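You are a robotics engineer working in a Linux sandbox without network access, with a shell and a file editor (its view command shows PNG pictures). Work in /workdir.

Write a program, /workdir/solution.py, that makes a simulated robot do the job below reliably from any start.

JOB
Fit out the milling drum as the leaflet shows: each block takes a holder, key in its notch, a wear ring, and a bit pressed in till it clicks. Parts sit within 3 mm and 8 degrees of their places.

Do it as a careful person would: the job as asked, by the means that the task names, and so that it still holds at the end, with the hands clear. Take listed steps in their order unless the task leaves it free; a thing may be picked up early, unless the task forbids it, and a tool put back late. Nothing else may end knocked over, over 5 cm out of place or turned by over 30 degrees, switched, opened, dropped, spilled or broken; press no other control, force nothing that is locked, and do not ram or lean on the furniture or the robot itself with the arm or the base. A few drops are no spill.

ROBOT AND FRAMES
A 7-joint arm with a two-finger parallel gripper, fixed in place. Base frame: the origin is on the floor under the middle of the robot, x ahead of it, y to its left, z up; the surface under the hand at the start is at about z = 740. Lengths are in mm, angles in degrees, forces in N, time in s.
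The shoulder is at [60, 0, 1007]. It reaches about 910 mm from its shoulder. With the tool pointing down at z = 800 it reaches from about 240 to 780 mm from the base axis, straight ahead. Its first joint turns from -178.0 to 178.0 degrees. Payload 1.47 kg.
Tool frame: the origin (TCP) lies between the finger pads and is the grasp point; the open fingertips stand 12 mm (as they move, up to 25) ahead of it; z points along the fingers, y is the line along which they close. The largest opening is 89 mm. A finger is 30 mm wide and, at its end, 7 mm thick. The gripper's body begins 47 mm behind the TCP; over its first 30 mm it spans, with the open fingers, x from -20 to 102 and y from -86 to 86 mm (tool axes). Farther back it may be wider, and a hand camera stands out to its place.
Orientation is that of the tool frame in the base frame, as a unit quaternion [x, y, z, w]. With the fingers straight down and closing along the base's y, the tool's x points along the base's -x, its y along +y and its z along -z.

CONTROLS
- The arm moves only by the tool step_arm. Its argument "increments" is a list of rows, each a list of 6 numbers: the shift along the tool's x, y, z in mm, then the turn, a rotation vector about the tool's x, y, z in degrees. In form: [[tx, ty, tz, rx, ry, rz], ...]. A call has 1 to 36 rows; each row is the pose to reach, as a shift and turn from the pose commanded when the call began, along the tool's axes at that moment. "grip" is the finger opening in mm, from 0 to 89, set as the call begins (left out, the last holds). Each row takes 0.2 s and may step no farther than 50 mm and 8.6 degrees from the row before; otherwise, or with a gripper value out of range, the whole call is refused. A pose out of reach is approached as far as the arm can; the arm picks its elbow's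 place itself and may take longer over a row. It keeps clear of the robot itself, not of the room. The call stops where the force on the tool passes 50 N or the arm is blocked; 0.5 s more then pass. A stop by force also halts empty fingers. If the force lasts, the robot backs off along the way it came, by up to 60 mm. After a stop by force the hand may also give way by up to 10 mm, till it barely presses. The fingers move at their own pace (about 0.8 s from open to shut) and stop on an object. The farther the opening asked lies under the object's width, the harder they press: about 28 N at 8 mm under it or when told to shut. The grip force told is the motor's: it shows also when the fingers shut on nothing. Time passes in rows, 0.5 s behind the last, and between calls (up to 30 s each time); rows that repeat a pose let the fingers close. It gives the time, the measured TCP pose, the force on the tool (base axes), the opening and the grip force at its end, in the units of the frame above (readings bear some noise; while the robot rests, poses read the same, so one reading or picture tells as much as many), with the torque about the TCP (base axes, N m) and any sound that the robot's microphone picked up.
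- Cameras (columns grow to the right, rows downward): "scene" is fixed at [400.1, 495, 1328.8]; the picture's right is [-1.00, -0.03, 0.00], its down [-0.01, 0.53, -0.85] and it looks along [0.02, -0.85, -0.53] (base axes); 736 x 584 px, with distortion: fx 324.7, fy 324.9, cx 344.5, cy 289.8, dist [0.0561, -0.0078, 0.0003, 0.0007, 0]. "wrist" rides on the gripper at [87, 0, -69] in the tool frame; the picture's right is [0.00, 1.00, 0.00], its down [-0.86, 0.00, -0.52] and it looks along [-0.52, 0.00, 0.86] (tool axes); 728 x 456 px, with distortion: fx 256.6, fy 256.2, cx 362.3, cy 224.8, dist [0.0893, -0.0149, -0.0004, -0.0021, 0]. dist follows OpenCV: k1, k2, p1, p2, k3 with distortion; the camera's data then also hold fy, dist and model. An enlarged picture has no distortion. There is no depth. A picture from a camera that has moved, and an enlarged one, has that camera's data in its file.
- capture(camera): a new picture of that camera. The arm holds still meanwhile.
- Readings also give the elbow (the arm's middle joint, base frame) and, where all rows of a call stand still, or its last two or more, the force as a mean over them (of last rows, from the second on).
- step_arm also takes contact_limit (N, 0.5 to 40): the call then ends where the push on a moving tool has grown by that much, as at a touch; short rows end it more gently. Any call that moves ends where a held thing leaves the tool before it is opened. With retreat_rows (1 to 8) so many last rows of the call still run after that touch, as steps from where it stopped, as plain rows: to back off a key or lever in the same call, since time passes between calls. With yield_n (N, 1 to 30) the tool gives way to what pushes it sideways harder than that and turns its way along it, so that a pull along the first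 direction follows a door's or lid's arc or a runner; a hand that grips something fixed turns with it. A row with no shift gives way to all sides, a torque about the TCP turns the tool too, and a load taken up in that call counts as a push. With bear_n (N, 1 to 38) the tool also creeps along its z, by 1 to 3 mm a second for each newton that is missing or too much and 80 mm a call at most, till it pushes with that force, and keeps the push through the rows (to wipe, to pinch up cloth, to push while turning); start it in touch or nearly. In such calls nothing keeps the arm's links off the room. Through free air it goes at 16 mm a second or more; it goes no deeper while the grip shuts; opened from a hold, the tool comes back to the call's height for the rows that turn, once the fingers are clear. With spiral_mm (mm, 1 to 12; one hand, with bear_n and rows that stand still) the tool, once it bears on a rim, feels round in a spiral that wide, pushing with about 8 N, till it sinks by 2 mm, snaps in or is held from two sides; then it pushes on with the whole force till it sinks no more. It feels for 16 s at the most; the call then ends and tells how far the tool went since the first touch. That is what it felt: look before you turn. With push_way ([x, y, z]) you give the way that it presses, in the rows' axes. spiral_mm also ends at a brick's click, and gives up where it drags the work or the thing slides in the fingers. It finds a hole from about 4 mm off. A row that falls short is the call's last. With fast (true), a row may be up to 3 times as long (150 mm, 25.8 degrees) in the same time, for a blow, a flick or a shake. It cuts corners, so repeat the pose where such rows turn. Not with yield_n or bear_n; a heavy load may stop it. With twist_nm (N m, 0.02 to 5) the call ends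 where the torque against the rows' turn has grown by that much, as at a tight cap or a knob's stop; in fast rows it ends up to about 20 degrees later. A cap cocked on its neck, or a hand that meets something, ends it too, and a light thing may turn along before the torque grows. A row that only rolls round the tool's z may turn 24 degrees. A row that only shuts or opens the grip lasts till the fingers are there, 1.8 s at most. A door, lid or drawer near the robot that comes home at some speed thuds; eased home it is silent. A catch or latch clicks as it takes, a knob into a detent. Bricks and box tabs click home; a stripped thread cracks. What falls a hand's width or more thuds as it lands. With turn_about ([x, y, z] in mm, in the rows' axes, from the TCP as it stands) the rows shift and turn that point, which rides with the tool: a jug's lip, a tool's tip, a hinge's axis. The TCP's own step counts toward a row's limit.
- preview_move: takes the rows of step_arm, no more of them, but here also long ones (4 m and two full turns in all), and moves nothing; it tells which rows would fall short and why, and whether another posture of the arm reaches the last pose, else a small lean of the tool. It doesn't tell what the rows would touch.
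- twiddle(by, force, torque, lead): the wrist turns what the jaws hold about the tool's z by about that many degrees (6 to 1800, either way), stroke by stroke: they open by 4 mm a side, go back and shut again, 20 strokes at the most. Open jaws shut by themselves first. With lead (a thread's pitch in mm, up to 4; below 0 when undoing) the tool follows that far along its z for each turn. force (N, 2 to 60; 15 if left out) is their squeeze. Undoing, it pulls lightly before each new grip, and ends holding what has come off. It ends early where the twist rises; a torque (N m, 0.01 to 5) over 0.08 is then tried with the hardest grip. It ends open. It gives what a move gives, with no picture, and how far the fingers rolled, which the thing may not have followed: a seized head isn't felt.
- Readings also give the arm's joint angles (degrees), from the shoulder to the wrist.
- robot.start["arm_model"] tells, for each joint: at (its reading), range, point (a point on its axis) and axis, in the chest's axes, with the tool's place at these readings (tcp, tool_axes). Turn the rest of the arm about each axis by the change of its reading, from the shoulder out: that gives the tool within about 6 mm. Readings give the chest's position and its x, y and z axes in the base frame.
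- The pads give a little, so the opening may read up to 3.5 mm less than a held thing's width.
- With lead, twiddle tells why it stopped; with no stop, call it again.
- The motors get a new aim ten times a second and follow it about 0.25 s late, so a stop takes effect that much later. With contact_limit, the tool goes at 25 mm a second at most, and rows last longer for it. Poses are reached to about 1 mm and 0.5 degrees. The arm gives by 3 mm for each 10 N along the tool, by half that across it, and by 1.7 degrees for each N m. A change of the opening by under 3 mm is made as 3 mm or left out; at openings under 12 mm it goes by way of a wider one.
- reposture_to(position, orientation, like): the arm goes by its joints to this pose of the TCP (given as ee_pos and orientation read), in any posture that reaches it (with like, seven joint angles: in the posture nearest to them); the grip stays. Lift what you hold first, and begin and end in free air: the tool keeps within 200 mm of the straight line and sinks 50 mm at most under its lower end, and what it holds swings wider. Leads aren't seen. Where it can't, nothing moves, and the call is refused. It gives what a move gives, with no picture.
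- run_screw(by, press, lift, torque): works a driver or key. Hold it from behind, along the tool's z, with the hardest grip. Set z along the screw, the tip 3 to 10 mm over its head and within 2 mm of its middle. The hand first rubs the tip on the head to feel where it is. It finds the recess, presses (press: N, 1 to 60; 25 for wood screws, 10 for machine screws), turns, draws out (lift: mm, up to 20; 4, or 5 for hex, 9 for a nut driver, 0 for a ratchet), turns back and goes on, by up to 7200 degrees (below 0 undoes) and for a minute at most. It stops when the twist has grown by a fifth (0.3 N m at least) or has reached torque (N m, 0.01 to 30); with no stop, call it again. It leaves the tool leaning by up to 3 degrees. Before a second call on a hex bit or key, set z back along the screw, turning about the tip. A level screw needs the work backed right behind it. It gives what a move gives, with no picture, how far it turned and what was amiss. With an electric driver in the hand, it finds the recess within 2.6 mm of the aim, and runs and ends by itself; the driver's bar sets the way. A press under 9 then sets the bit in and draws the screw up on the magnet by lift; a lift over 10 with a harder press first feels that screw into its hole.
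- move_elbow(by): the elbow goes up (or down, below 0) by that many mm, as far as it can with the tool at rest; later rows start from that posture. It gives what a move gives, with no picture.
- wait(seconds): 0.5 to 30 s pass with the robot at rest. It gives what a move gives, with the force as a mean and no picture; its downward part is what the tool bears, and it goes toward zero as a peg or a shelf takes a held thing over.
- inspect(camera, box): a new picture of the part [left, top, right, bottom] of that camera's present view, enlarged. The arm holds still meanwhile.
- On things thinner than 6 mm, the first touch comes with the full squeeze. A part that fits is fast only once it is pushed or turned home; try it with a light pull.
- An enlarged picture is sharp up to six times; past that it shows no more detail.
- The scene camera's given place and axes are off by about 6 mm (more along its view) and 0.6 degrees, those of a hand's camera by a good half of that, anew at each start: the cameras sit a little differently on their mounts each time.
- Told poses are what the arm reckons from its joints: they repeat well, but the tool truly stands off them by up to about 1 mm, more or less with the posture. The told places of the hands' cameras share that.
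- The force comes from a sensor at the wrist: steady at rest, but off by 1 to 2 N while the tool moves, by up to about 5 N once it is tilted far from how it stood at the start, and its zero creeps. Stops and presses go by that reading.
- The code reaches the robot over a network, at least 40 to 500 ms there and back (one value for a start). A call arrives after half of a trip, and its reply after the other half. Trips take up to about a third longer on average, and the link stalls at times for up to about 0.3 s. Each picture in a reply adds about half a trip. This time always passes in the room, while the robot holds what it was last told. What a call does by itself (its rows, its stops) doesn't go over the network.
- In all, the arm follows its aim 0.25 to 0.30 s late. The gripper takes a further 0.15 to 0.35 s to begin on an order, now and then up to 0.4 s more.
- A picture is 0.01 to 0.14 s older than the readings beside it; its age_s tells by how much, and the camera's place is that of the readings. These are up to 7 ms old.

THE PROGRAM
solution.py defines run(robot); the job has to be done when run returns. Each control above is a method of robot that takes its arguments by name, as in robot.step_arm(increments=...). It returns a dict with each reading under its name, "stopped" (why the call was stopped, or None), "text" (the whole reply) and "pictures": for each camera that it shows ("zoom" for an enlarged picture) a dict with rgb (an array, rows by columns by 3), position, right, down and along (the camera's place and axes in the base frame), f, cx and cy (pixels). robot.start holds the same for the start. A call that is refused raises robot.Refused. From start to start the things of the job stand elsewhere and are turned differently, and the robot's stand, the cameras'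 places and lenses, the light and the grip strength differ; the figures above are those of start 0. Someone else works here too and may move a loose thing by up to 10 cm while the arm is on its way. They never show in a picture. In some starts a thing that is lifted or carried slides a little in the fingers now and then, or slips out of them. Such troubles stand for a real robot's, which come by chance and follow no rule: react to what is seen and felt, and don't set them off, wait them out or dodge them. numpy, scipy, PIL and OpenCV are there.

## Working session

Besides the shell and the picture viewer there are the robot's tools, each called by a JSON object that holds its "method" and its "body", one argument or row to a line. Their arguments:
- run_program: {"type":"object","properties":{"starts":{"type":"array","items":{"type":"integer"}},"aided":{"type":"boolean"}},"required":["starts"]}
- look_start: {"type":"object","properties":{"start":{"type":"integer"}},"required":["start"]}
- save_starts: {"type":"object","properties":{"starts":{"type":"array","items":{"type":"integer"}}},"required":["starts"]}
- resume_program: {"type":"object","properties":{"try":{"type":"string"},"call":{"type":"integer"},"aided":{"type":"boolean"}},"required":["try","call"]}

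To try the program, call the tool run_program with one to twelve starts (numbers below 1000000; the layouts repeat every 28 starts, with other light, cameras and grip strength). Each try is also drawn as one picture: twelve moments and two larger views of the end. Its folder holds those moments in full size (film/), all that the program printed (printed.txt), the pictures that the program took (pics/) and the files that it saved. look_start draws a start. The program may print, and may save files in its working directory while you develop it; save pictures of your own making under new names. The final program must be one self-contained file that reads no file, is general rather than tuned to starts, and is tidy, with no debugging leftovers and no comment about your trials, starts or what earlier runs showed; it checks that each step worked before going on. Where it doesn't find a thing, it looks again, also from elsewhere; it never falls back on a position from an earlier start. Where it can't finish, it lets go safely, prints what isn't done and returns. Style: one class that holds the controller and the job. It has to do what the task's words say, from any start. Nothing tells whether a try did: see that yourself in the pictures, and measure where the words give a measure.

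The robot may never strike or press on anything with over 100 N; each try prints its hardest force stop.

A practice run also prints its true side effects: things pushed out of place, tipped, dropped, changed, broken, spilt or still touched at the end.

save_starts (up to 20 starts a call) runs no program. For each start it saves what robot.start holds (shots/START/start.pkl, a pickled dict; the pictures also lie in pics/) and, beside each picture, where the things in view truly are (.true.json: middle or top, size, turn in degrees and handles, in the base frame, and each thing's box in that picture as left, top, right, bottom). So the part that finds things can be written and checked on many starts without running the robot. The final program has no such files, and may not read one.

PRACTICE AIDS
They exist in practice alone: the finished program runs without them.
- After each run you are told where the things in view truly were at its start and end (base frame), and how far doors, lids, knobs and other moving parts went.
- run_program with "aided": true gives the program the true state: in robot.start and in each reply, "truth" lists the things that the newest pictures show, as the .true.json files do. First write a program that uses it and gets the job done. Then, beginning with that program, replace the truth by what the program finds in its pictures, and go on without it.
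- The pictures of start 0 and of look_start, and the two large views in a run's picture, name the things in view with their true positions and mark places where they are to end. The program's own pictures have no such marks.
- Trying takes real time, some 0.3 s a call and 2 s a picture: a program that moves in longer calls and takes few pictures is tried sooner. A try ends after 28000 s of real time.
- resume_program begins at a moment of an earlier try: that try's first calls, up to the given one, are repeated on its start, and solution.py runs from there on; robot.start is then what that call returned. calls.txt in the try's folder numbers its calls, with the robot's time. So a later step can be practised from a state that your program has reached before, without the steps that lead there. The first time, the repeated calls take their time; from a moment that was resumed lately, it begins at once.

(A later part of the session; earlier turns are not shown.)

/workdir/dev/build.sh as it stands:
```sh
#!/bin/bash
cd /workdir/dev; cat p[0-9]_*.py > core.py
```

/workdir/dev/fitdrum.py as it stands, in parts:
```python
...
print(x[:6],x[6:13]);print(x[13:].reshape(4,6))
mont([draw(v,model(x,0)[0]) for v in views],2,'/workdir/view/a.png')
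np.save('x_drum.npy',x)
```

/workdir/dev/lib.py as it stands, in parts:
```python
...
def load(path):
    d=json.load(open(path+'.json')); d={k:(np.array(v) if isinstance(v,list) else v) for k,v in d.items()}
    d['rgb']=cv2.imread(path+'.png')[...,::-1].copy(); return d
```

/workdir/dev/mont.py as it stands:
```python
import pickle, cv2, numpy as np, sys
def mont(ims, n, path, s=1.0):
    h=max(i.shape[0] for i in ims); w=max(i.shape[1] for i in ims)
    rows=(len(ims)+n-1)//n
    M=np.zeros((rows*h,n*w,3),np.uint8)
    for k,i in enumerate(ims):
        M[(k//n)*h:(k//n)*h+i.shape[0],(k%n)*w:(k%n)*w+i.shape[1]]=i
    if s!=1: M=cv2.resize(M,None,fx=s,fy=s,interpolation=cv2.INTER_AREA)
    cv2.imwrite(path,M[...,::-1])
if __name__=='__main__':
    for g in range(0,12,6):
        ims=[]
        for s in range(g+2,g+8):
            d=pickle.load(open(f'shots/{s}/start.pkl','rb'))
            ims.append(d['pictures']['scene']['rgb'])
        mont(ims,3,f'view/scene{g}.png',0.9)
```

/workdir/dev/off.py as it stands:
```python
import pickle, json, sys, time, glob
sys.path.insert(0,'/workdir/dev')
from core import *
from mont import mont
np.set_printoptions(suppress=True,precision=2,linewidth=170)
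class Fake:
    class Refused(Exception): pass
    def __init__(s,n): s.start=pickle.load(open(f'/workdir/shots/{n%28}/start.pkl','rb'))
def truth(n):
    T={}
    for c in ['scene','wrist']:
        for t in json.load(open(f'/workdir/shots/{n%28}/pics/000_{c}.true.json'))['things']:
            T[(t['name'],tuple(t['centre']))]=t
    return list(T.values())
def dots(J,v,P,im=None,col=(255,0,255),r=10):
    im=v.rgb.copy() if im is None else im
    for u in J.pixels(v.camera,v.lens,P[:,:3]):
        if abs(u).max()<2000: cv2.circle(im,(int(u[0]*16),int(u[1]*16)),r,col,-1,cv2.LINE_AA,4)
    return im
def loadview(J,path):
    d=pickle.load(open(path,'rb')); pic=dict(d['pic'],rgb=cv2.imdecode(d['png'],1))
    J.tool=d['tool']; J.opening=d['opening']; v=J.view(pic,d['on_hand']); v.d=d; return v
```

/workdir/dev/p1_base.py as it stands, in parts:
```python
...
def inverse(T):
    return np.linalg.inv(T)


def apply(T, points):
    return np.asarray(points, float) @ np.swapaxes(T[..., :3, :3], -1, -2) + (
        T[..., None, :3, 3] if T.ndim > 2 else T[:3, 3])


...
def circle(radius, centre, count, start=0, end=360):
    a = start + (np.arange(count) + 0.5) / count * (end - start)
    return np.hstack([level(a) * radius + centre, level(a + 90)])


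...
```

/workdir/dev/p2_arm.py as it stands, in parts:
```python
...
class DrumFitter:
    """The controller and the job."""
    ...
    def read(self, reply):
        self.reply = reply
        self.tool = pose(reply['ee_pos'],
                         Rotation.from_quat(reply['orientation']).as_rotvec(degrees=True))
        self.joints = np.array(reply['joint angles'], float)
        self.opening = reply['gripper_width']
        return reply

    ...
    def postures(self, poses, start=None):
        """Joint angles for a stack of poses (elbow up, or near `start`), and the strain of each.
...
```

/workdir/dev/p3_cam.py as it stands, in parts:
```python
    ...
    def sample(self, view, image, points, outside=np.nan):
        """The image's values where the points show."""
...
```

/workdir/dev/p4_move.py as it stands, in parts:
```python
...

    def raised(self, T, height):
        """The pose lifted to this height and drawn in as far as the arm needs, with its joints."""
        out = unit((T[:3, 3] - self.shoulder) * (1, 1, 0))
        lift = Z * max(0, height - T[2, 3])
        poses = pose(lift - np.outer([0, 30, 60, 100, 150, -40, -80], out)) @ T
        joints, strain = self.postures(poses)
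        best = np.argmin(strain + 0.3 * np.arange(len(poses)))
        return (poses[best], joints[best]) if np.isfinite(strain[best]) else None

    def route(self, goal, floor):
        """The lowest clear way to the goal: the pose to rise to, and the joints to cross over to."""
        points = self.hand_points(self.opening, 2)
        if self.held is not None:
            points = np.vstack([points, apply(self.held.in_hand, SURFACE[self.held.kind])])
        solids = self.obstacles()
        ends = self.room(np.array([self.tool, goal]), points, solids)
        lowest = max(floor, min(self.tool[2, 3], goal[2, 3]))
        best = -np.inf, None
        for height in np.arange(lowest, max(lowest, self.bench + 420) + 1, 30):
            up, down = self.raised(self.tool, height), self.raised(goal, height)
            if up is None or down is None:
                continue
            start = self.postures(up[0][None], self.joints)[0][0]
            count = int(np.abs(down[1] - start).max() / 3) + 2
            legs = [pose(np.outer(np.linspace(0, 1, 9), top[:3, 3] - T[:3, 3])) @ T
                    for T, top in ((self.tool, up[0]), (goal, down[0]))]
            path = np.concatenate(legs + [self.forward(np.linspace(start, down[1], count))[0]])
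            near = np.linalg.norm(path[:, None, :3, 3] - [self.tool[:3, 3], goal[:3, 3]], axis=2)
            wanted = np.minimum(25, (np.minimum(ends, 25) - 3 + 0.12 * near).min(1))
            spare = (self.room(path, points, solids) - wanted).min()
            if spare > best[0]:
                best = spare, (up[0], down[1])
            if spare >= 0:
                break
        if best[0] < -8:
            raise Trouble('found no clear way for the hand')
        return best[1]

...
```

{"method": "run_program", "body": {
  "starts": [0,3,5,8,9,11,13,17,18,19,20,27]
}}

```text
start 0: the program ran to its end; ended at 40 s after 22 calls; force stops 0; side effects: none; picture: runs/011_start0/film.png
truly, at the start (base frame, mm): bit holder middle [722.0, 43.0, 781.0], turned 58.0 degrees; wear ring middle [191.0, -320.0, 745.0], turned -93.0 degrees; bit holder middle [710.0, -109.0, 781.0], turned 135.0 degrees; wear ring middle [218.0, -240.0, 745.0], turned 156.0 degrees; bit holder middle [587.0, -277.0, 781.0], turned 86.0 degrees; wear ring middle [104.0, -356.0, 745.0], turned 86.0 degrees; bit holder middle [523.0, -105.0, 791.0], turned 154.0 degrees; wear ring middle [27.0, -432.0, 745.0], turned 142.0 degrees; cutter bit middle [287.0, -175.0, 759.0], turned -174.0 degrees; cutter bit middle [273.0, -529.0, 759.0], turned 49.0 degrees; cutter bit middle [95.0, -616.0, 759.0], turned 126.0 degrees; cutter bit middle [292.0, -750.0, 759.0], turned 178.0 degrees; bit block middle [283.0, -634.0, 760.0], turned -126.0 degrees
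truly, at the end (base frame, mm): bit holder middle [722.0, 43.0, 781.0], turned 58.0 degrees; wear ring middle [191.0, -320.0, 745.0], turned -93.0 degrees; bit holder middle [710.0, -109.0, 781.0], turned 135.0 degrees; wear ring middle [218.0, -240.0, 745.0], turned 156.0 degrees; bit holder middle [587.0, -277.0, 781.0], turned 86.0 degrees; wear ring middle [104.0, -356.0, 745.0], turned 86.0 degrees; bit holder middle [523.0, -105.0, 791.0], turned 154.0 degrees; wear ring middle [27.0, -432.0, 745.0], turned 142.0 degrees; cutter bit middle [287.0, -175.0, 759.0], turned -174.0 degrees; cutter bit middle [273.0, -529.0, 759.0], turned 49.0 degrees; cutter bit middle [95.0, -616.0, 759.0], turned 126.0 degrees; cutter bit middle [292.0, -750.0, 759.0], turned 178.0 degrees; holder block middle [623.0, 2.0, 758.0], turned -128.0 degrees
  q [-85.3  10.9  -5.   80.6   1.1  71.7  -0.6] [ 4. -0. -5.  0.  1. -0. -1.] off 0.6
drum [ 417.77 -276.44  740.92] -44.88 mount [-1.47 -1.82 -5.14] [ 0.22 -0.09  0.4 ] [0.94 0.94 0.95 0.93 0.93] real 39

start 3: the program ran to its end; ended at 35 s after 26 calls; force stops 0; side effects: none; picture: runs/011_start3/film.png
truly, at the start (base frame, mm): bit holder middle [576.0, 298.0, 791.0], turned 19.0 degrees; wear ring middle [434.0, -198.0, 745.0], turned -173.0 degrees; bit holder middle [534.0, 548.0, 781.0], turned -179.0 degrees; wear ring middle [640.0, -382.0, 745.0], turned 93.0 degrees; bit holder middle [423.0, 239.0, 781.0], turned 74.0 degrees; wear ring middle [476.0, -356.0, 745.0], turned -74.0 degrees; bit holder middle [775.0, 419.0, 781.0], turned -19.0 degrees; wear ring middle [432.0, -38.0, 745.0], turned -69.0 degrees; cutter bit middle [598.0, -134.0, 759.0], turned -116.0 degrees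; cutter bit middle [436.0, -195.0, 763.0], turned 103.0 degrees; cutter bit middle [505.0, -267.0, 759.0], turned -138.0 degrees; cutter bit middle [806.0, -170.0, 759.0], turned -43.0 degrees
truly, at the end (base frame, mm): bit holder middle [576.0, 298.0, 791.0], turned 19.0 degrees; wear ring middle [434.0, -198.0, 745.0], turned -173.0 degrees; bit holder middle [534.0, 548.0, 781.0], turned -179.0 degrees; wear ring middle [640.0, -382.0, 745.0], turned 93.0 degrees; bit holder middle [423.0, 239.0, 781.0], turned 74.0 degrees; wear ring middle [476.0, -356.0, 745.0], turned -74.0 degrees; bit holder middle [775.0, 419.0, 781.0], turned -19.0 degrees; wear ring middle [432.0, -38.0, 745.0], turned -69.0 degrees; cutter bit middle [598.0, -134.0, 759.0], turned -116.0 degrees; cutter bit middle [436.0, -195.0, 763.0], turned 103.0 degrees; cutter bit middle [505.0, -267.0, 759.0], turned -138.0 degrees; cutter bit middle [806.0, -170.0, 759.0], turned -43.0 degrees; holder block middle [677.0, 461.0, 758.0], turned -88.0 degrees
  q [ 21.5  -2.3  -6.9 106.2   5.7  63.2 -78.7] [ 7. -0. -7. -0. -0.  0.  0.] off 0.4
  q [-23.1  -6.7   6.6 101.4   0.7  68.5  -0.4] [-7. -0.  7.  0.  1. -0. -0.] off 1.4
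drum [590.11 100.07 740.53] 0.08 mount [ 0.68  0.46 -1.19] [-0.12  0.06  0.35] [0.94 0.94 0.93 0.93 0.93] real 42

start 5: the program ran to its end; ended at 33 s after 23 calls; force stops 0; side effects: none; picture: runs/011_start5/film.png
truly, at the start (base frame, mm): bit holder middle [434.0, 547.0, 791.0], turned -93.0 degrees; wear ring middle [342.0, 109.0, 745.0], turned 5.0 degrees; bit holder middle [405.0, 797.0, 781.0], turned 45.0 degrees; wear ring middle [260.0, 52.0, 745.0], turned 72.0 degrees; bit holder middle [308.0, 458.0, 781.0], turned -98.0 degrees; wear ring middle [349.0, -52.0, 745.0], turned -59.0 degrees; bit holder middle [260.0, 668.0, 781.0], turned -105.0 degrees; wear ring middle [449.0, -60.0, 745.0], turned -48.0 degrees; cutter bit middle [291.0, -89.0, 759.0], turned 46.0 degrees; cutter bit middle [581.0, 154.0, 759.0], turned 86.0 degrees; cutter bit middle [229.0, -45.0, 759.0], turned 92.0 degrees; cutter bit middle [598.0, 223.0, 759.0], turned -8.0 degrees
truly, at the end (base frame, mm): bit holder middle [434.0, 547.0, 791.0], turned -93.0 degrees; wear ring middle [342.0, 109.0, 745.0], turned 5.0 degrees; bit holder middle [405.0, 797.0, 781.0], turned 45.0 degrees; wear ring middle [260.0, 52.0, 745.0], turned 72.0 degrees; bit holder middle [308.0, 458.0, 781.0], turned -98.0 degrees; wear ring middle [349.0, -52.0, 745.0], turned -59.0 degrees; bit holder middle [260.0, 668.0, 781.0], turned -105.0 degrees; wear ring middle [449.0, -60.0, 745.0], turned -48.0 degrees; cutter bit middle [291.0, -89.0, 759.0], turned 46.0 degrees; cutter bit middle [581.0, 154.0, 759.0], turned 86.0 degrees; cutter bit middle [229.0, -45.0, 759.0], turned 92.0 degrees; cutter bit middle [598.0, 223.0, 759.0], turned -8.0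 degrees; holder block middle [410.0, 685.0, 758.0], turned -90.0 degrees
drum [441.02 348.91 740.89] 0.26 mount [ 1.02 -1.   -1.99] [0.19 0.05 0.63] [0.94 0.91 0.94 0.94 0.94] real 37

start 8: the program ran to its end; ended at 34 s after 25 calls; force stops 0; side effects: none; picture: runs/011_start8/film.png
truly, at the start (base frame, mm): bit holder middle [336.0, 166.0, 781.0], turned 92.0 degrees; wear ring middle [486.0, -334.0, 745.0], turned -178.0 degrees; bit holder middle [394.0, 324.0, 781.0], turned 45.0 degrees; wear ring middle [405.0, -140.0, 745.0], turned 125.0 degrees; bit holder middle [508.0, 242.0, 791.0], turned -101.0 degrees; wear ring middle [417.0, 40.0, 745.0], turned -143.0 degrees; bit holder middle [403.0, 488.0, 781.0], turned -128.0 degrees; wear ring middle [688.0, -32.0, 745.0], turned 83.0 degrees; cutter bit middle [594.0, -139.0, 799.0], turned 58.0 degrees; cutter bit middle [681.0, 24.0, 759.0], turned 6.0 degrees; cutter bit middle [427.0, -236.0, 759.0], turned -112.0 degrees; cutter bit middle [609.0, -403.0, 759.0], turned -143.0 degrees; holder block middle [510.0, 385.0, 758.0], turned -90.0 degrees
truly, at the end (base frame, mm): bit holder middle [336.0, 166.0, 781.0], turned 92.0 degrees; wear ring middle [486.0, -334.0, 745.0], turned -178.0 degrees; bit holder middle [394.0, 324.0, 781.0], turned 45.0 degrees; wear ring middle [405.0, -140.0, 745.0], turned 125.0 degrees; bit holder middle [508.0, 242.0, 791.0], turned -101.0 degrees; wear ring middle [417.0, 40.0, 745.0], turned -143.0 degrees; bit holder middle [403.0, 488.0, 781.0], turned -128.0 degrees; wear ring middle [688.0, -32.0, 745.0], turned 83.0 degrees; cutter bit middle [594.0, -139.0, 799.0], turned 58.0 degrees; cutter bit middle [681.0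, 24.0, 759.0], turned 6.0 degrees; cutter bit middle [427.0, -236.0, 759.0], turned -112.0 degrees; cutter bit middle [609.0, -403.0, 759.0], turned -143.0 degrees; holder block middle [510.0, 385.0, 758.0], turned -90.0 degrees
drum [540.54  49.78 741.32] 0.46 mount [0.94 1.1  1.63] [-0.34 -0.13 -0.46] [0.93 0.92 0.92 0.94 0.93] real 41

start 9: the program ran to its end; ended at 32 s after 22 calls; force stops 0; side effects: none; picture: runs/011_start9/film.png
truly, at the start (base frame, mm): bit holder middle [868.0, 13.0, 781.0], turned 170.0 degrees; wear ring middle [243.0, -433.0, 745.0], turned 30.0 degrees; bit holder middle [657.0, 51.0, 781.0], turned 134.0 degrees; wear ring middle [494.0, -515.0, 745.0], turned 35.0 degrees; bit holder middle [804.0, -190.0, 781.0], turned -140.0 degrees; wear ring middle [130.0, -606.0, 745.0], turned 139.0 degrees; bit holder middle [500.0, -63.0, 781.0], turned -3.0 degrees; wear ring middle [380.0, -262.0, 745.0], turned 64.0 degrees; cutter bit middle [371.0, -716.0, 759.0], turned 125.0 degrees; cutter bit middle [164.0, -457.0, 759.0], turned -160.0 degrees; cutter bit middle [318.0, -472.0, 759.0], turned 152.0 degrees; cutter bit middle [277.0, -322.0, 759.0], turned 110.0 degrees
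truly, at the end (base frame, mm): bit holder middle [868.0, 13.0, 781.0], turned 170.0 degrees; wear ring middle [243.0, -433.0, 745.0], turned 30.0 degrees; bit holder middle [657.0, 51.0, 781.0], turned 134.0 degrees; wear ring middle [494.0, -515.0, 745.0], turned 35.0 degrees; bit holder middle [804.0, -190.0, 781.0], turned -140.0 degrees; wear ring middle [130.0, -606.0, 745.0], turned 139.0 degrees; bit holder middle [500.0, -63.0, 781.0], turned -3.0 degrees; wear ring middle [380.0, -262.0, 745.0], turned 64.0 degrees; cutter bit middle [371.0, -716.0, 759.0], turned 125.0 degrees; cutter bit middle [164.0, -457.0, 759.0], turned -160.0 degrees; cutter bit middle [318.0, -472.0, 759.0], turned 152.0 degrees; cutter bit middle [277.0, -322.0, 759.0], turned 110.0 degrees; holder block middle [739.0, -53.0, 758.0], turned -135.0 degrees
  q [-25.    0.4  -9.2 102.3 -11.1  68.  104.4] [ 9.  0. -9. -0. -0.  0.  0.] off 0.4
  q [-65.9  -3.4   5.9  97.8   0.1  69.1  -0.2] [-6.  0.  6. -0.  0.  0. -0.] off 1.4
drum [ 523.46 -311.63  740.79] -44.72 mount [-1.17  3.24 -0.7 ] [0.23 0.03 0.39] [0.93 0.92 0.93 0.92] real 32

start 11: the program crashed; ended at 0 s after 0 calls; force stops 0; side effects: none; picture: runs/011_start11/film.png
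truly, at the start (base frame, mm): bit holder middle [282.0, 211.0, 781.0], turned 173.0 degrees; wear ring middle [614.0, -118.0, 745.0], turned -125.0 degrees; bit holder middle [285.0, 467.0, 781.0], turned -93.0 degrees; wear ring middle [579.0, -395.0, 745.0], turned -140.0 degrees; bit holder middle [439.0, 306.0, 772.0], turned 51.0 degrees; wear ring middle [456.0, -374.0, 745.0], turned -3.0 degrees; bit holder middle [570.0, 260.0, 781.0], turned 176.0 degrees; wear ring middle [260.0, -87.0, 745.0], turned -68.0 degrees; cutter bit middle [285.0, 30.0, 759.0], turned -179.0 degrees; cutter bit middle [283.0, -312.0, 759.0], turned 47.0 degrees; cutter bit middle [331.0, -236.0, 759.0], turned -137.0 degrees; cutter bit middle [502.0, -123.0, 762.0], turned -42.0 degrees; bit block middle [490.0, -235.0, 760.0], turned -90.0 degrees
truly, at the end (base frame, mm): bit holder middle [282.0, 211.0, 781.0], turned 173.0 degrees; wear ring middle [614.0, -118.0, 745.0], turned -125.0 degrees; bit holder middle [285.0, 467.0, 781.0], turned -93.0 degrees; wear ring middle [579.0, -395.0, 745.0], turned -140.0 degrees; bit holder middle [439.0, 306.0, 772.0], turned 51.0 degrees; wear ring middle [456.0, -374.0, 745.0], turned -3.0 degrees; bit holder middle [570.0, 260.0, 781.0], turned 176.0 degrees; wear ring middle [260.0, -87.0, 745.0], turned -68.0 degrees; cutter bit middle [285.0, 30.0, 759.0], turned -179.0 degrees; cutter bit middle [283.0, -312.0, 759.0], turned 47.0 degrees; cutter bit middle [331.0, -236.0, 759.0], turned -137.0 degrees; cutter bit middle [502.0, -123.0, 762.0], turned -42.0 degrees; bit block middle [490.0, -235.0, 760.0], turned -90.0 degrees
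Traceback (most recent call last):
  File "solution.py", line 9, in run
    vs=J.find_drum()
  File "/workdir/dev/core.py", line 610, in find_drum
    views = [self.overhead(spot)]
             ~~~~~~~~~~~~~^^^^^^
  File "/workdir/dev/core.py", line 598, in overhead
    self.travel(self.aimed(eye, 0, unit(out) * 0.3 - Z, out), self.bench + 330)
    ~~~~~~~~~~~^^^^^^^^^^^^^^^^^^^^^^^^^^^^^^^^^^^^^^^^^^^^^^^^^^^^^^^^^^^^^^^^
  File "solution.py", line 5, in travel
    super().travel(g,f); d=s.joints-s.postures(g[None])[0][0]
    ~~~~~~~~~~~~~~^^^^^
  File "/workdir/dev/core.py", line 577, in travel
    top, joints = self.route(goal, floor)
                  ~~~~~~~~~~^^^^^^^^^^^^^
  File "/workdir/dev/core.py", line 557, in route
    raise Trouble('found no clear way for the hand')
core.Trouble: found no clear way for the hand

start 13: the program ran to its end; ended at 29 s after 23 calls; force stops 0; side effects: none; picture: runs/011_start13/film.png
truly, at the start (base frame, mm): bit holder middle [158.0, 370.0, 781.0], turned 1.0 degrees; wear ring middle [649.0, 35.0, 745.0], turned 76.0 degrees; bit holder middle [115.0, 447.0, 781.0], turned -20.0 degrees; wear ring middle [267.0, 304.0, 745.0], turned 1.0 degrees; bit holder middle [-3.0, 569.0, 781.0], turned -141.0 degrees; wear ring middle [804.0, 215.0, 745.0], turned 49.0 degrees; bit holder middle [258.0, 690.0, 760.0], turned -121.0 degrees; wear ring middle [420.0, 90.0, 745.0], turned 9.0 degrees; cutter bit middle [819.0, 170.0, 759.0], turned 61.0 degrees; cutter bit middle [489.0, 160.0, 759.0], turned -104.0 degrees; cutter bit middle [736.0, 296.0, 759.0], turned 18.0 degrees; cutter bit middle [535.0, 187.0, 759.0], turned -93.0 degrees; leaflet middle [516.0, 590.0, 873.0], turned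 -45.0 degrees
truly, at the end (base frame, mm): bit holder middle [158.0, 370.0, 781.0], turned 1.0 degrees; wear ring middle [649.0, 35.0, 745.0], turned 76.0 degrees; bit holder middle [115.0, 447.0, 781.0], turned -20.0 degrees; wear ring middle [267.0, 304.0, 745.0], turned 1.0 degrees; bit holder middle [-3.0, 569.0, 781.0], turned -141.0 degrees; wear ring middle [804.0, 215.0, 745.0], turned 49.0 degrees; bit holder middle [258.0, 690.0, 760.0], turned -121.0 degrees; wear ring middle [420.0, 90.0, 745.0], turned 9.0 degrees; cutter bit middle [819.0, 170.0, 759.0], turned 61.0 degrees; cutter bit middle [489.0, 160.0, 759.0], turned -104.0 degrees; cutter bit middle [736.0, 296.0, 759.0], turned 18.0 degrees; cutter bit middle [535.0, 187.0, 759.0], turned -93.0 degrees; holder block middle [124.0, 598.0, 758.0], turned -45.0 degrees
drum [381.61 381.36 739.9 ] 45.1 mount [ 2.12 -1.62  6.13] [-0.02 -0.36 -0.1 ] [0.92 0.92 0.92 0.93 0.93] real 34

start 17: the program ran to its end; ended at 41 s after 28 calls; force stops 0; side effects: none; picture: runs/011_start17/film.png
truly, at the start (base frame, mm): bit holder middle [385.0, 231.0, 781.0], turned 109.0 degrees; wear ring middle [273.0, 42.0, 745.0], turned 77.0 degrees; bit holder middle [287.0, 273.0, 781.0], turned 105.0 degrees; wear ring middle [460.0, -254.0, 745.0], turned 163.0 degrees; bit holder middle [534.0, 399.0, 781.0], turned -47.0 degrees; wear ring middle [316.0, -202.0, 745.0], turned 125.0 degrees; bit holder middle [248.0, 115.0, 781.0], turned 152.0 degrees; wear ring middle [423.0, -380.0, 745.0], turned 140.0 degrees; cutter bit middle [479.0, -249.0, 769.0], turned -122.0 degrees; cutter bit middle [559.0, -208.0, 759.0], turned -51.0 degrees; cutter bit middle [447.0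, -318.0, 759.0], turned -162.0 degrees; cutter bit middle [266.0, -319.0, 759.0], turned -113.0 degrees; leaflet middle [751.0, 6.0, 873.0], turned -94.0 degrees; bit block middle [567.0, -326.0, 760.0], turned -107.0 degrees
truly, at the end (base frame, mm): bit holder middle [385.0, 231.0, 781.0], turned 109.0 degrees; wear ring middle [273.0, 42.0, 745.0], turned 77.0 degrees; bit holder middle [287.0, 273.0, 781.0], turned 105.0 degrees; wear ring middle [460.0, -254.0, 745.0], turned 163.0 degrees; bit holder middle [534.0, 399.0, 781.0], turned -47.0 degrees; wear ring middle [316.0, -202.0, 745.0], turned 125.0 degrees; bit holder middle [248.0, 115.0, 781.0], turned 152.0 degrees; wear ring middle [423.0, -380.0, 745.0], turned 140.0 degrees; cutter bit middle [479.0, -249.0, 769.0], turned -122.0 degrees; cutter bit middle [559.0, -208.0, 759.0], turned -51.0 degrees; cutter bit middle [447.0, -318.0, 759.0], turned -162.0 degrees; cutter bit middle [266.0, -319.0, 759.0], turned -113.0 degrees; holder block middle [410.0, 335.0, 758.0], turned -90.0 degrees
  q [47.4 10.9  5.7 80.7 -1.6 72.1  1. ] [-5.  0.  6. -0. -2.  0.  1.] off 0.8
drum [440.76  -0.45 740.6 ] -0.17 mount [-2.04 -1.31  0.23] [-0.28  0.33 -0.02] [0.91 0.92 0.88 0.94 0.91] real 43

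start 18: the program crashed; ended at 0 s after 0 calls; force stops 0; side effects: none; picture: runs/011_start18/film.png
truly, at the start (base frame, mm): bit holder middle [394.0, 348.0, 791.0], turned -42.0 degrees; wear ring middle [340.0, -146.0, 745.0], turned -127.0 degrees; bit holder middle [539.0, 373.0, 783.0], turned -121.0 degrees; wear ring middle [354.0, -287.0, 745.0], turned -148.0 degrees; bit holder middle [279.0, 534.0, 781.0], turned -86.0 degrees; wear ring middle [333.0, 61.0, 745.0], turned 108.0 degrees; bit holder middle [592.0, 417.0, 781.0], turned -177.0 degrees; wear ring middle [482.0, -147.0, 745.0], turned 62.0 degrees; cutter bit middle [335.0, -146.0, 763.0], turned 102.0 degrees; cutter bit middle [456.0, -175.0, 759.0], turned 44.0 degrees; cutter bit middle [293.0, -83.0, 759.0], turned -176.0 degrees; cutter bit middle [539.0, -106.0, 759.0], turned 67.0 degrees; bit block middle [571.0, -239.0, 760.0], turned -115.0 degrees
truly, at the end (base frame, mm): bit holder middle [394.0, 348.0, 791.0], turned -42.0 degrees; wear ring middle [340.0, -146.0, 745.0], turned -127.0 degrees; bit holder middle [539.0, 373.0, 783.0], turned -121.0 degrees; wear ring middle [354.0, -287.0, 745.0], turned -148.0 degrees; bit holder middle [279.0, 534.0, 781.0], turned -86.0 degrees; wear ring middle [333.0, 61.0, 745.0], turned 108.0 degrees; bit holder middle [592.0, 417.0, 781.0], turned -177.0 degrees; wear ring middle [482.0, -147.0, 745.0], turned 62.0 degrees; cutter bit middle [335.0, -146.0, 763.0], turned 102.0 degrees; cutter bit middle [456.0, -175.0, 759.0], turned 44.0 degrees; cutter bit middle [293.0, -83.0, 759.0], turned -176.0 degrees; cutter bit middle [539.0, -106.0, 759.0], turned 67.0 degrees; bit block middle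 [571.0, -239.0, 760.0], turned -115.0 degrees
Traceback (most recent call last):
  File "solution.py", line 9, in run
    vs=J.find_drum()
  File "/workdir/dev/core.py", line 610, in find_drum
    views = [self.overhead(spot)]
             ~~~~~~~~~~~~~^^^^^^
  File "/workdir/dev/core.py", line 598, in overhead
    self.travel(self.aimed(eye, 0, unit(out) * 0.3 - Z, out), self.bench + 330)
    ~~~~~~~~~~~^^^^^^^^^^^^^^^^^^^^^^^^^^^^^^^^^^^^^^^^^^^^^^^^^^^^^^^^^^^^^^^^
  File "solution.py", line 5, in travel
    super().travel(g,f); d=s.joints-s.postures(g[None])[0][0]
    ~~~~~~~~~~~~~~^^^^^
  File "/workdir/dev/core.py", line 577, in travel
    top, joints = self.route(goal, floor)
                  ~~~~~~~~~~^^^^^^^^^^^^^
  File "/workdir/dev/core.py", line 557, in route
    raise Trouble('found no clear way for the hand')
core.Trouble: found no clear way for the hand

start 19: the program ran to its end; ended at 28 s after 23 calls; force stops 0; side effects: none; picture: runs/011_start19/film.png
truly, at the start (base frame, mm): bit holder middle [241.0, 658.0, 781.0], turned -120.0 degrees; wear ring middle [389.0, 132.0, 745.0], turned 74.0 degrees; bit holder middle [360.0, 582.0, 781.0], turned -172.0 degrees; wear ring middle [855.0, 177.0, 745.0], turned -121.0 degrees; bit holder middle [180.0, 379.0, 781.0], turned -42.0 degrees; wear ring middle [815.0, 352.0, 745.0], turned 172.0 degrees; bit holder middle [95.0, 401.0, 760.0], turned -32.0 degrees; wear ring middle [580.0, 76.0, 745.0], turned 140.0 degrees; cutter bit middle [494.0, 98.0, 759.0], turned 32.0 degrees; cutter bit middle [627.0, -27.0, 759.0], turned -36.0 degrees; cutter bit middle [424.0, 102.0, 759.0], turned 8.0 degrees; cutter bit middle [816.0, 360.0, 768.0], turned -20.0 degrees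; holder block middle [152.0, 577.0, 758.0], turned -45.0 degrees
truly, at the end (base frame, mm): bit holder middle [241.0, 658.0, 781.0], turned -120.0 degrees; wear ring middle [389.0, 132.0, 745.0], turned 74.0 degrees; bit holder middle [360.0, 582.0, 781.0], turned -172.0 degrees; wear ring middle [855.0, 177.0, 745.0], turned -121.0 degrees; bit holder middle [180.0, 379.0, 781.0], turned -42.0 degrees; wear ring middle [815.0, 352.0, 745.0], turned 172.0 degrees; bit holder middle [95.0, 401.0, 760.0], turned -32.0 degrees; wear ring middle [580.0, 76.0, 745.0], turned 140.0 degrees; cutter bit middle [494.0, 98.0, 759.0], turned 32.0 degrees; cutter bit middle [627.0, -27.0, 759.0], turned -36.0 degrees; cutter bit middle [424.0, 102.0, 759.0], turned 8.0 degrees; cutter bit middle [816.0, 360.0, 768.0], turned -20.0 degrees; holder block middle [152.0, 577.0, 758.0], turned -45.0 degrees
drum [382.27 382.27 739.42] 45.09 mount [ 4.13 -3.37  1.23] [-0.26  0.06 -0.03] [0.91 0.92 0.93 0.94 0.93] real 36

start 20: the program ran to its end; ended at 37 s after 24 calls; force stops 0; side effects: none; picture: runs/011_start20/film.png
truly, at the start (base frame, mm): bit holder middle [349.0, 164.0, 781.0], turned -23.0 degrees; wear ring middle [323.0, -54.0, 745.0], turned -33.0 degrees; bit holder middle [476.0, 244.0, 791.0], turned 60.0 degrees; wear ring middle [490.0, -453.0, 745.0], turned 109.0 degrees; bit holder middle [628.0, 207.0, 781.0], turned -99.0 degrees; wear ring middle [381.0, -261.0, 745.0], turned -169.0 degrees; bit holder middle [622.0, 285.0, 781.0], turned 131.0 degrees; wear ring middle [395.0, -180.0, 745.0], turned 114.0 degrees; cutter bit middle [596.0, -315.0, 788.0], turned -164.0 degrees; cutter bit middle [437.0, -354.0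, 759.0], turned -95.0 degrees; cutter bit middle [435.0, -173.0, 760.0], turned -88.0 degrees; cutter bit middle [703.0, -231.0, 789.0], turned 65.0 degrees; holder block middle [460.0, 385.0, 758.0], turned -90.0 degrees
truly, at the end (base frame, mm): bit holder middle [349.0, 164.0, 781.0], turned -23.0 degrees; wear ring middle [323.0, -54.0, 745.0], turned -33.0 degrees; bit holder middle [476.0, 244.0, 791.0], turned 60.0 degrees; wear ring middle [490.0, -453.0, 745.0], turned 109.0 degrees; bit holder middle [628.0, 207.0, 781.0], turned -99.0 degrees; wear ring middle [381.0, -261.0, 745.0], turned -169.0 degrees; bit holder middle [622.0, 285.0, 781.0], turned 131.0 degrees; wear ring middle [395.0, -180.0, 745.0], turned 114.0 degrees; cutter bit middle [596.0, -315.0, 788.0], turned -164.0 degrees; cutter bit middle [437.0, -354.0, 759.0], turned -95.0 degrees; cutter bit middle [435.0, -173.0, 760.0], turned -88.0 degrees; cutter bit middle [703.0, -231.0, 789.0], turned 65.0 degrees; holder block middle [460.0, 385.0, 758.0], turned -90.0 degrees
drum [490.07  50.49 739.67] 0.04 mount [ 3.13  1.69 -3.69] [0.16 0.1  0.02] [0.9  0.91 0.86 0.94 0.91] real 40

start 27: the program ran to its end; ended at 36 s after 25 calls; force stops 0; side effects: none; picture: runs/011_start27/film.png
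truly, at the start (base frame, mm): bit holder middle [411.0, 372.0, 766.0], turned 46.0 degrees; wear ring middle [366.0, -101.0, 745.0], turned -12.0 degrees; bit holder middle [294.0, 347.0, 781.0], turned -59.0 degrees; wear ring middle [614.0, -17.0, 745.0], turned 117.0 degrees; bit holder middle [276.0, 486.0, 781.0], turned -86.0 degrees; wear ring middle [315.0, 26.0, 745.0], turned -148.0 degrees; bit holder middle [300.0, 165.0, 781.0], turned -126.0 degrees; wear ring middle [636.0, -152.0, 745.0], turned 86.0 degrees; cutter bit middle [258.0, -127.0, 759.0], turned -70.0 degrees; cutter bit middle [310.0, 73.0, 759.0], turned 93.0 degrees; cutter bit middle [238.0, -296.0, 759.0], turned -139.0 degrees; cutter bit middle [372.0, -313.0, 759.0], turned -135.0 degrees; holder block middle [419.0, 486.0, 758.0], turned -92.0 degrees
truly, at the end (base frame, mm): bit holder middle [411.0, 372.0, 766.0], turned 46.0 degrees; wear ring middle [366.0, -101.0, 745.0], turned -12.0 degrees; bit holder middle [294.0, 347.0, 781.0], turned -59.0 degrees; wear ring middle [614.0, -17.0, 745.0], turned 117.0 degrees; bit holder middle [276.0, 486.0, 781.0], turned -86.0 degrees; wear ring middle [315.0, 26.0, 745.0], turned -148.0 degrees; bit holder middle [300.0, 165.0, 781.0], turned -126.0 degrees; wear ring middle [636.0, -152.0, 745.0], turned 86.0 degrees; cutter bit middle [258.0, -127.0, 759.0], turned -70.0 degrees; cutter bit middle [310.0, 73.0, 759.0], turned 93.0 degrees; cutter bit middle [238.0, -296.0, 759.0], turned -139.0 degrees; cutter bit middle [372.0, -313.0, 759.0], turned -135.0 degrees; holder block middle [419.0, 486.0, 758.0], turned -92.0 degrees
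drum [439.69 150.01 740.32] 0.18 mount [ 2.1  -2.13  2.25] [ 0.1   0.1  -0.06] [0.93 0.91 0.86 0.91 0.91] real 41
```

```bash
cd /workdir/dev; python3 - <<'E'
s=open('p4_move.py').read()
s=s.replace("def raised(self, T, height):","def raised(self, T, height, start=None):")
s=s.replace("joints, strain = self.postures(poses)\n        best","joints, strain = self.postures(poses, start)\n        best")
s=s.replace("up, down = self.raised(self.tool, height), self.raised(goal, height)","up, down = self.raised(self.tool, height, self.joints), self.raised(goal, height)")
s=s.replace("            start = self.postures(up[0][None], self.joints)[0][0]\n","")
s=s.replace("down[1] - start)","down[1] - up[1])").replace("np.linspace(start, down[1], count)","np.linspace(up[1], down[1], count)")
open('p4_move.py','w').write(s)
E
./build.sh
cat >> off.py <<'E'
def survey(n):
    D=[d for d in sorted(glob.glob(f'/workdir/runs/01[0-3]_start{n}')) if len(glob.glob(d+'/v*.pkl'))>8][-1]
    F=sorted(glob.glob(D+'/v*.pkl')); J=DrumFitter(Fake(n)); d=pickle.load(open(F[-1],'rb')); J.mount=d['mount']; J.drum=d['drum']; J.bench=J.drum[2,3]
    vs=[loadview(J,f) for f in F[1:]]
    J.raw=[v for v in vs if 'dist' in v.lens]; vs=[v for v in vs if 'dist' not in v.lens]
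    J.calib=vs[:-5]; J.row=vs[-5:]; return J
def mosaic(J,views,s=1.0,z=10,xr=(480,-260),yr=(640,-640)):
    B,A=np.meshgrid(np.arange(*yr,-s),np.arange(*xr,-s)); P=apply(J.drum,np.stack([A,B,0*A+z],-1).reshape(-1,3)).reshape(*A.shape,3)
    out=np.zeros(A.shape+(3,)); best=np.full(A.shape,1e9)
    for v in views:
        c=J.sample(v,v.rgb.astype('f4'),P); d=np.linalg.norm(P-v.camera[:3,3],axis=-1)+(500 if 'dist' in v.lens else 0)
        m=np.isfinite(c[...,0])&(d<best); out[m]=c[m]; best[m]=d[m]
    return out.astype('u1')
E
cat > t3.py <<'E'
from off import *
ims=[]
for n in map(int,sys.argv[1:]):
    J=survey(n); im=mosaic(J,J.row+J.raw,1.6); cv2.putText(im,str(n),(5,30),0,1,(255,0,255),2)
    for x in(0,200,400): im[int((480-x)/1.6),::6]=(0,255,0)
    r=apply(inverse(J.drum),J.shoulder); cv2.circle(im,(int((640-r[1])/1.6),int((480-r[0])/1.6)),int(720/1.6),(255,0,0),1)
    ims.append(im)
mont(ims,2,'/workdir/view/a.png')
E
python3 t3.py 0 3 5 9 13 17 19 20
```

```text
(no output)
```

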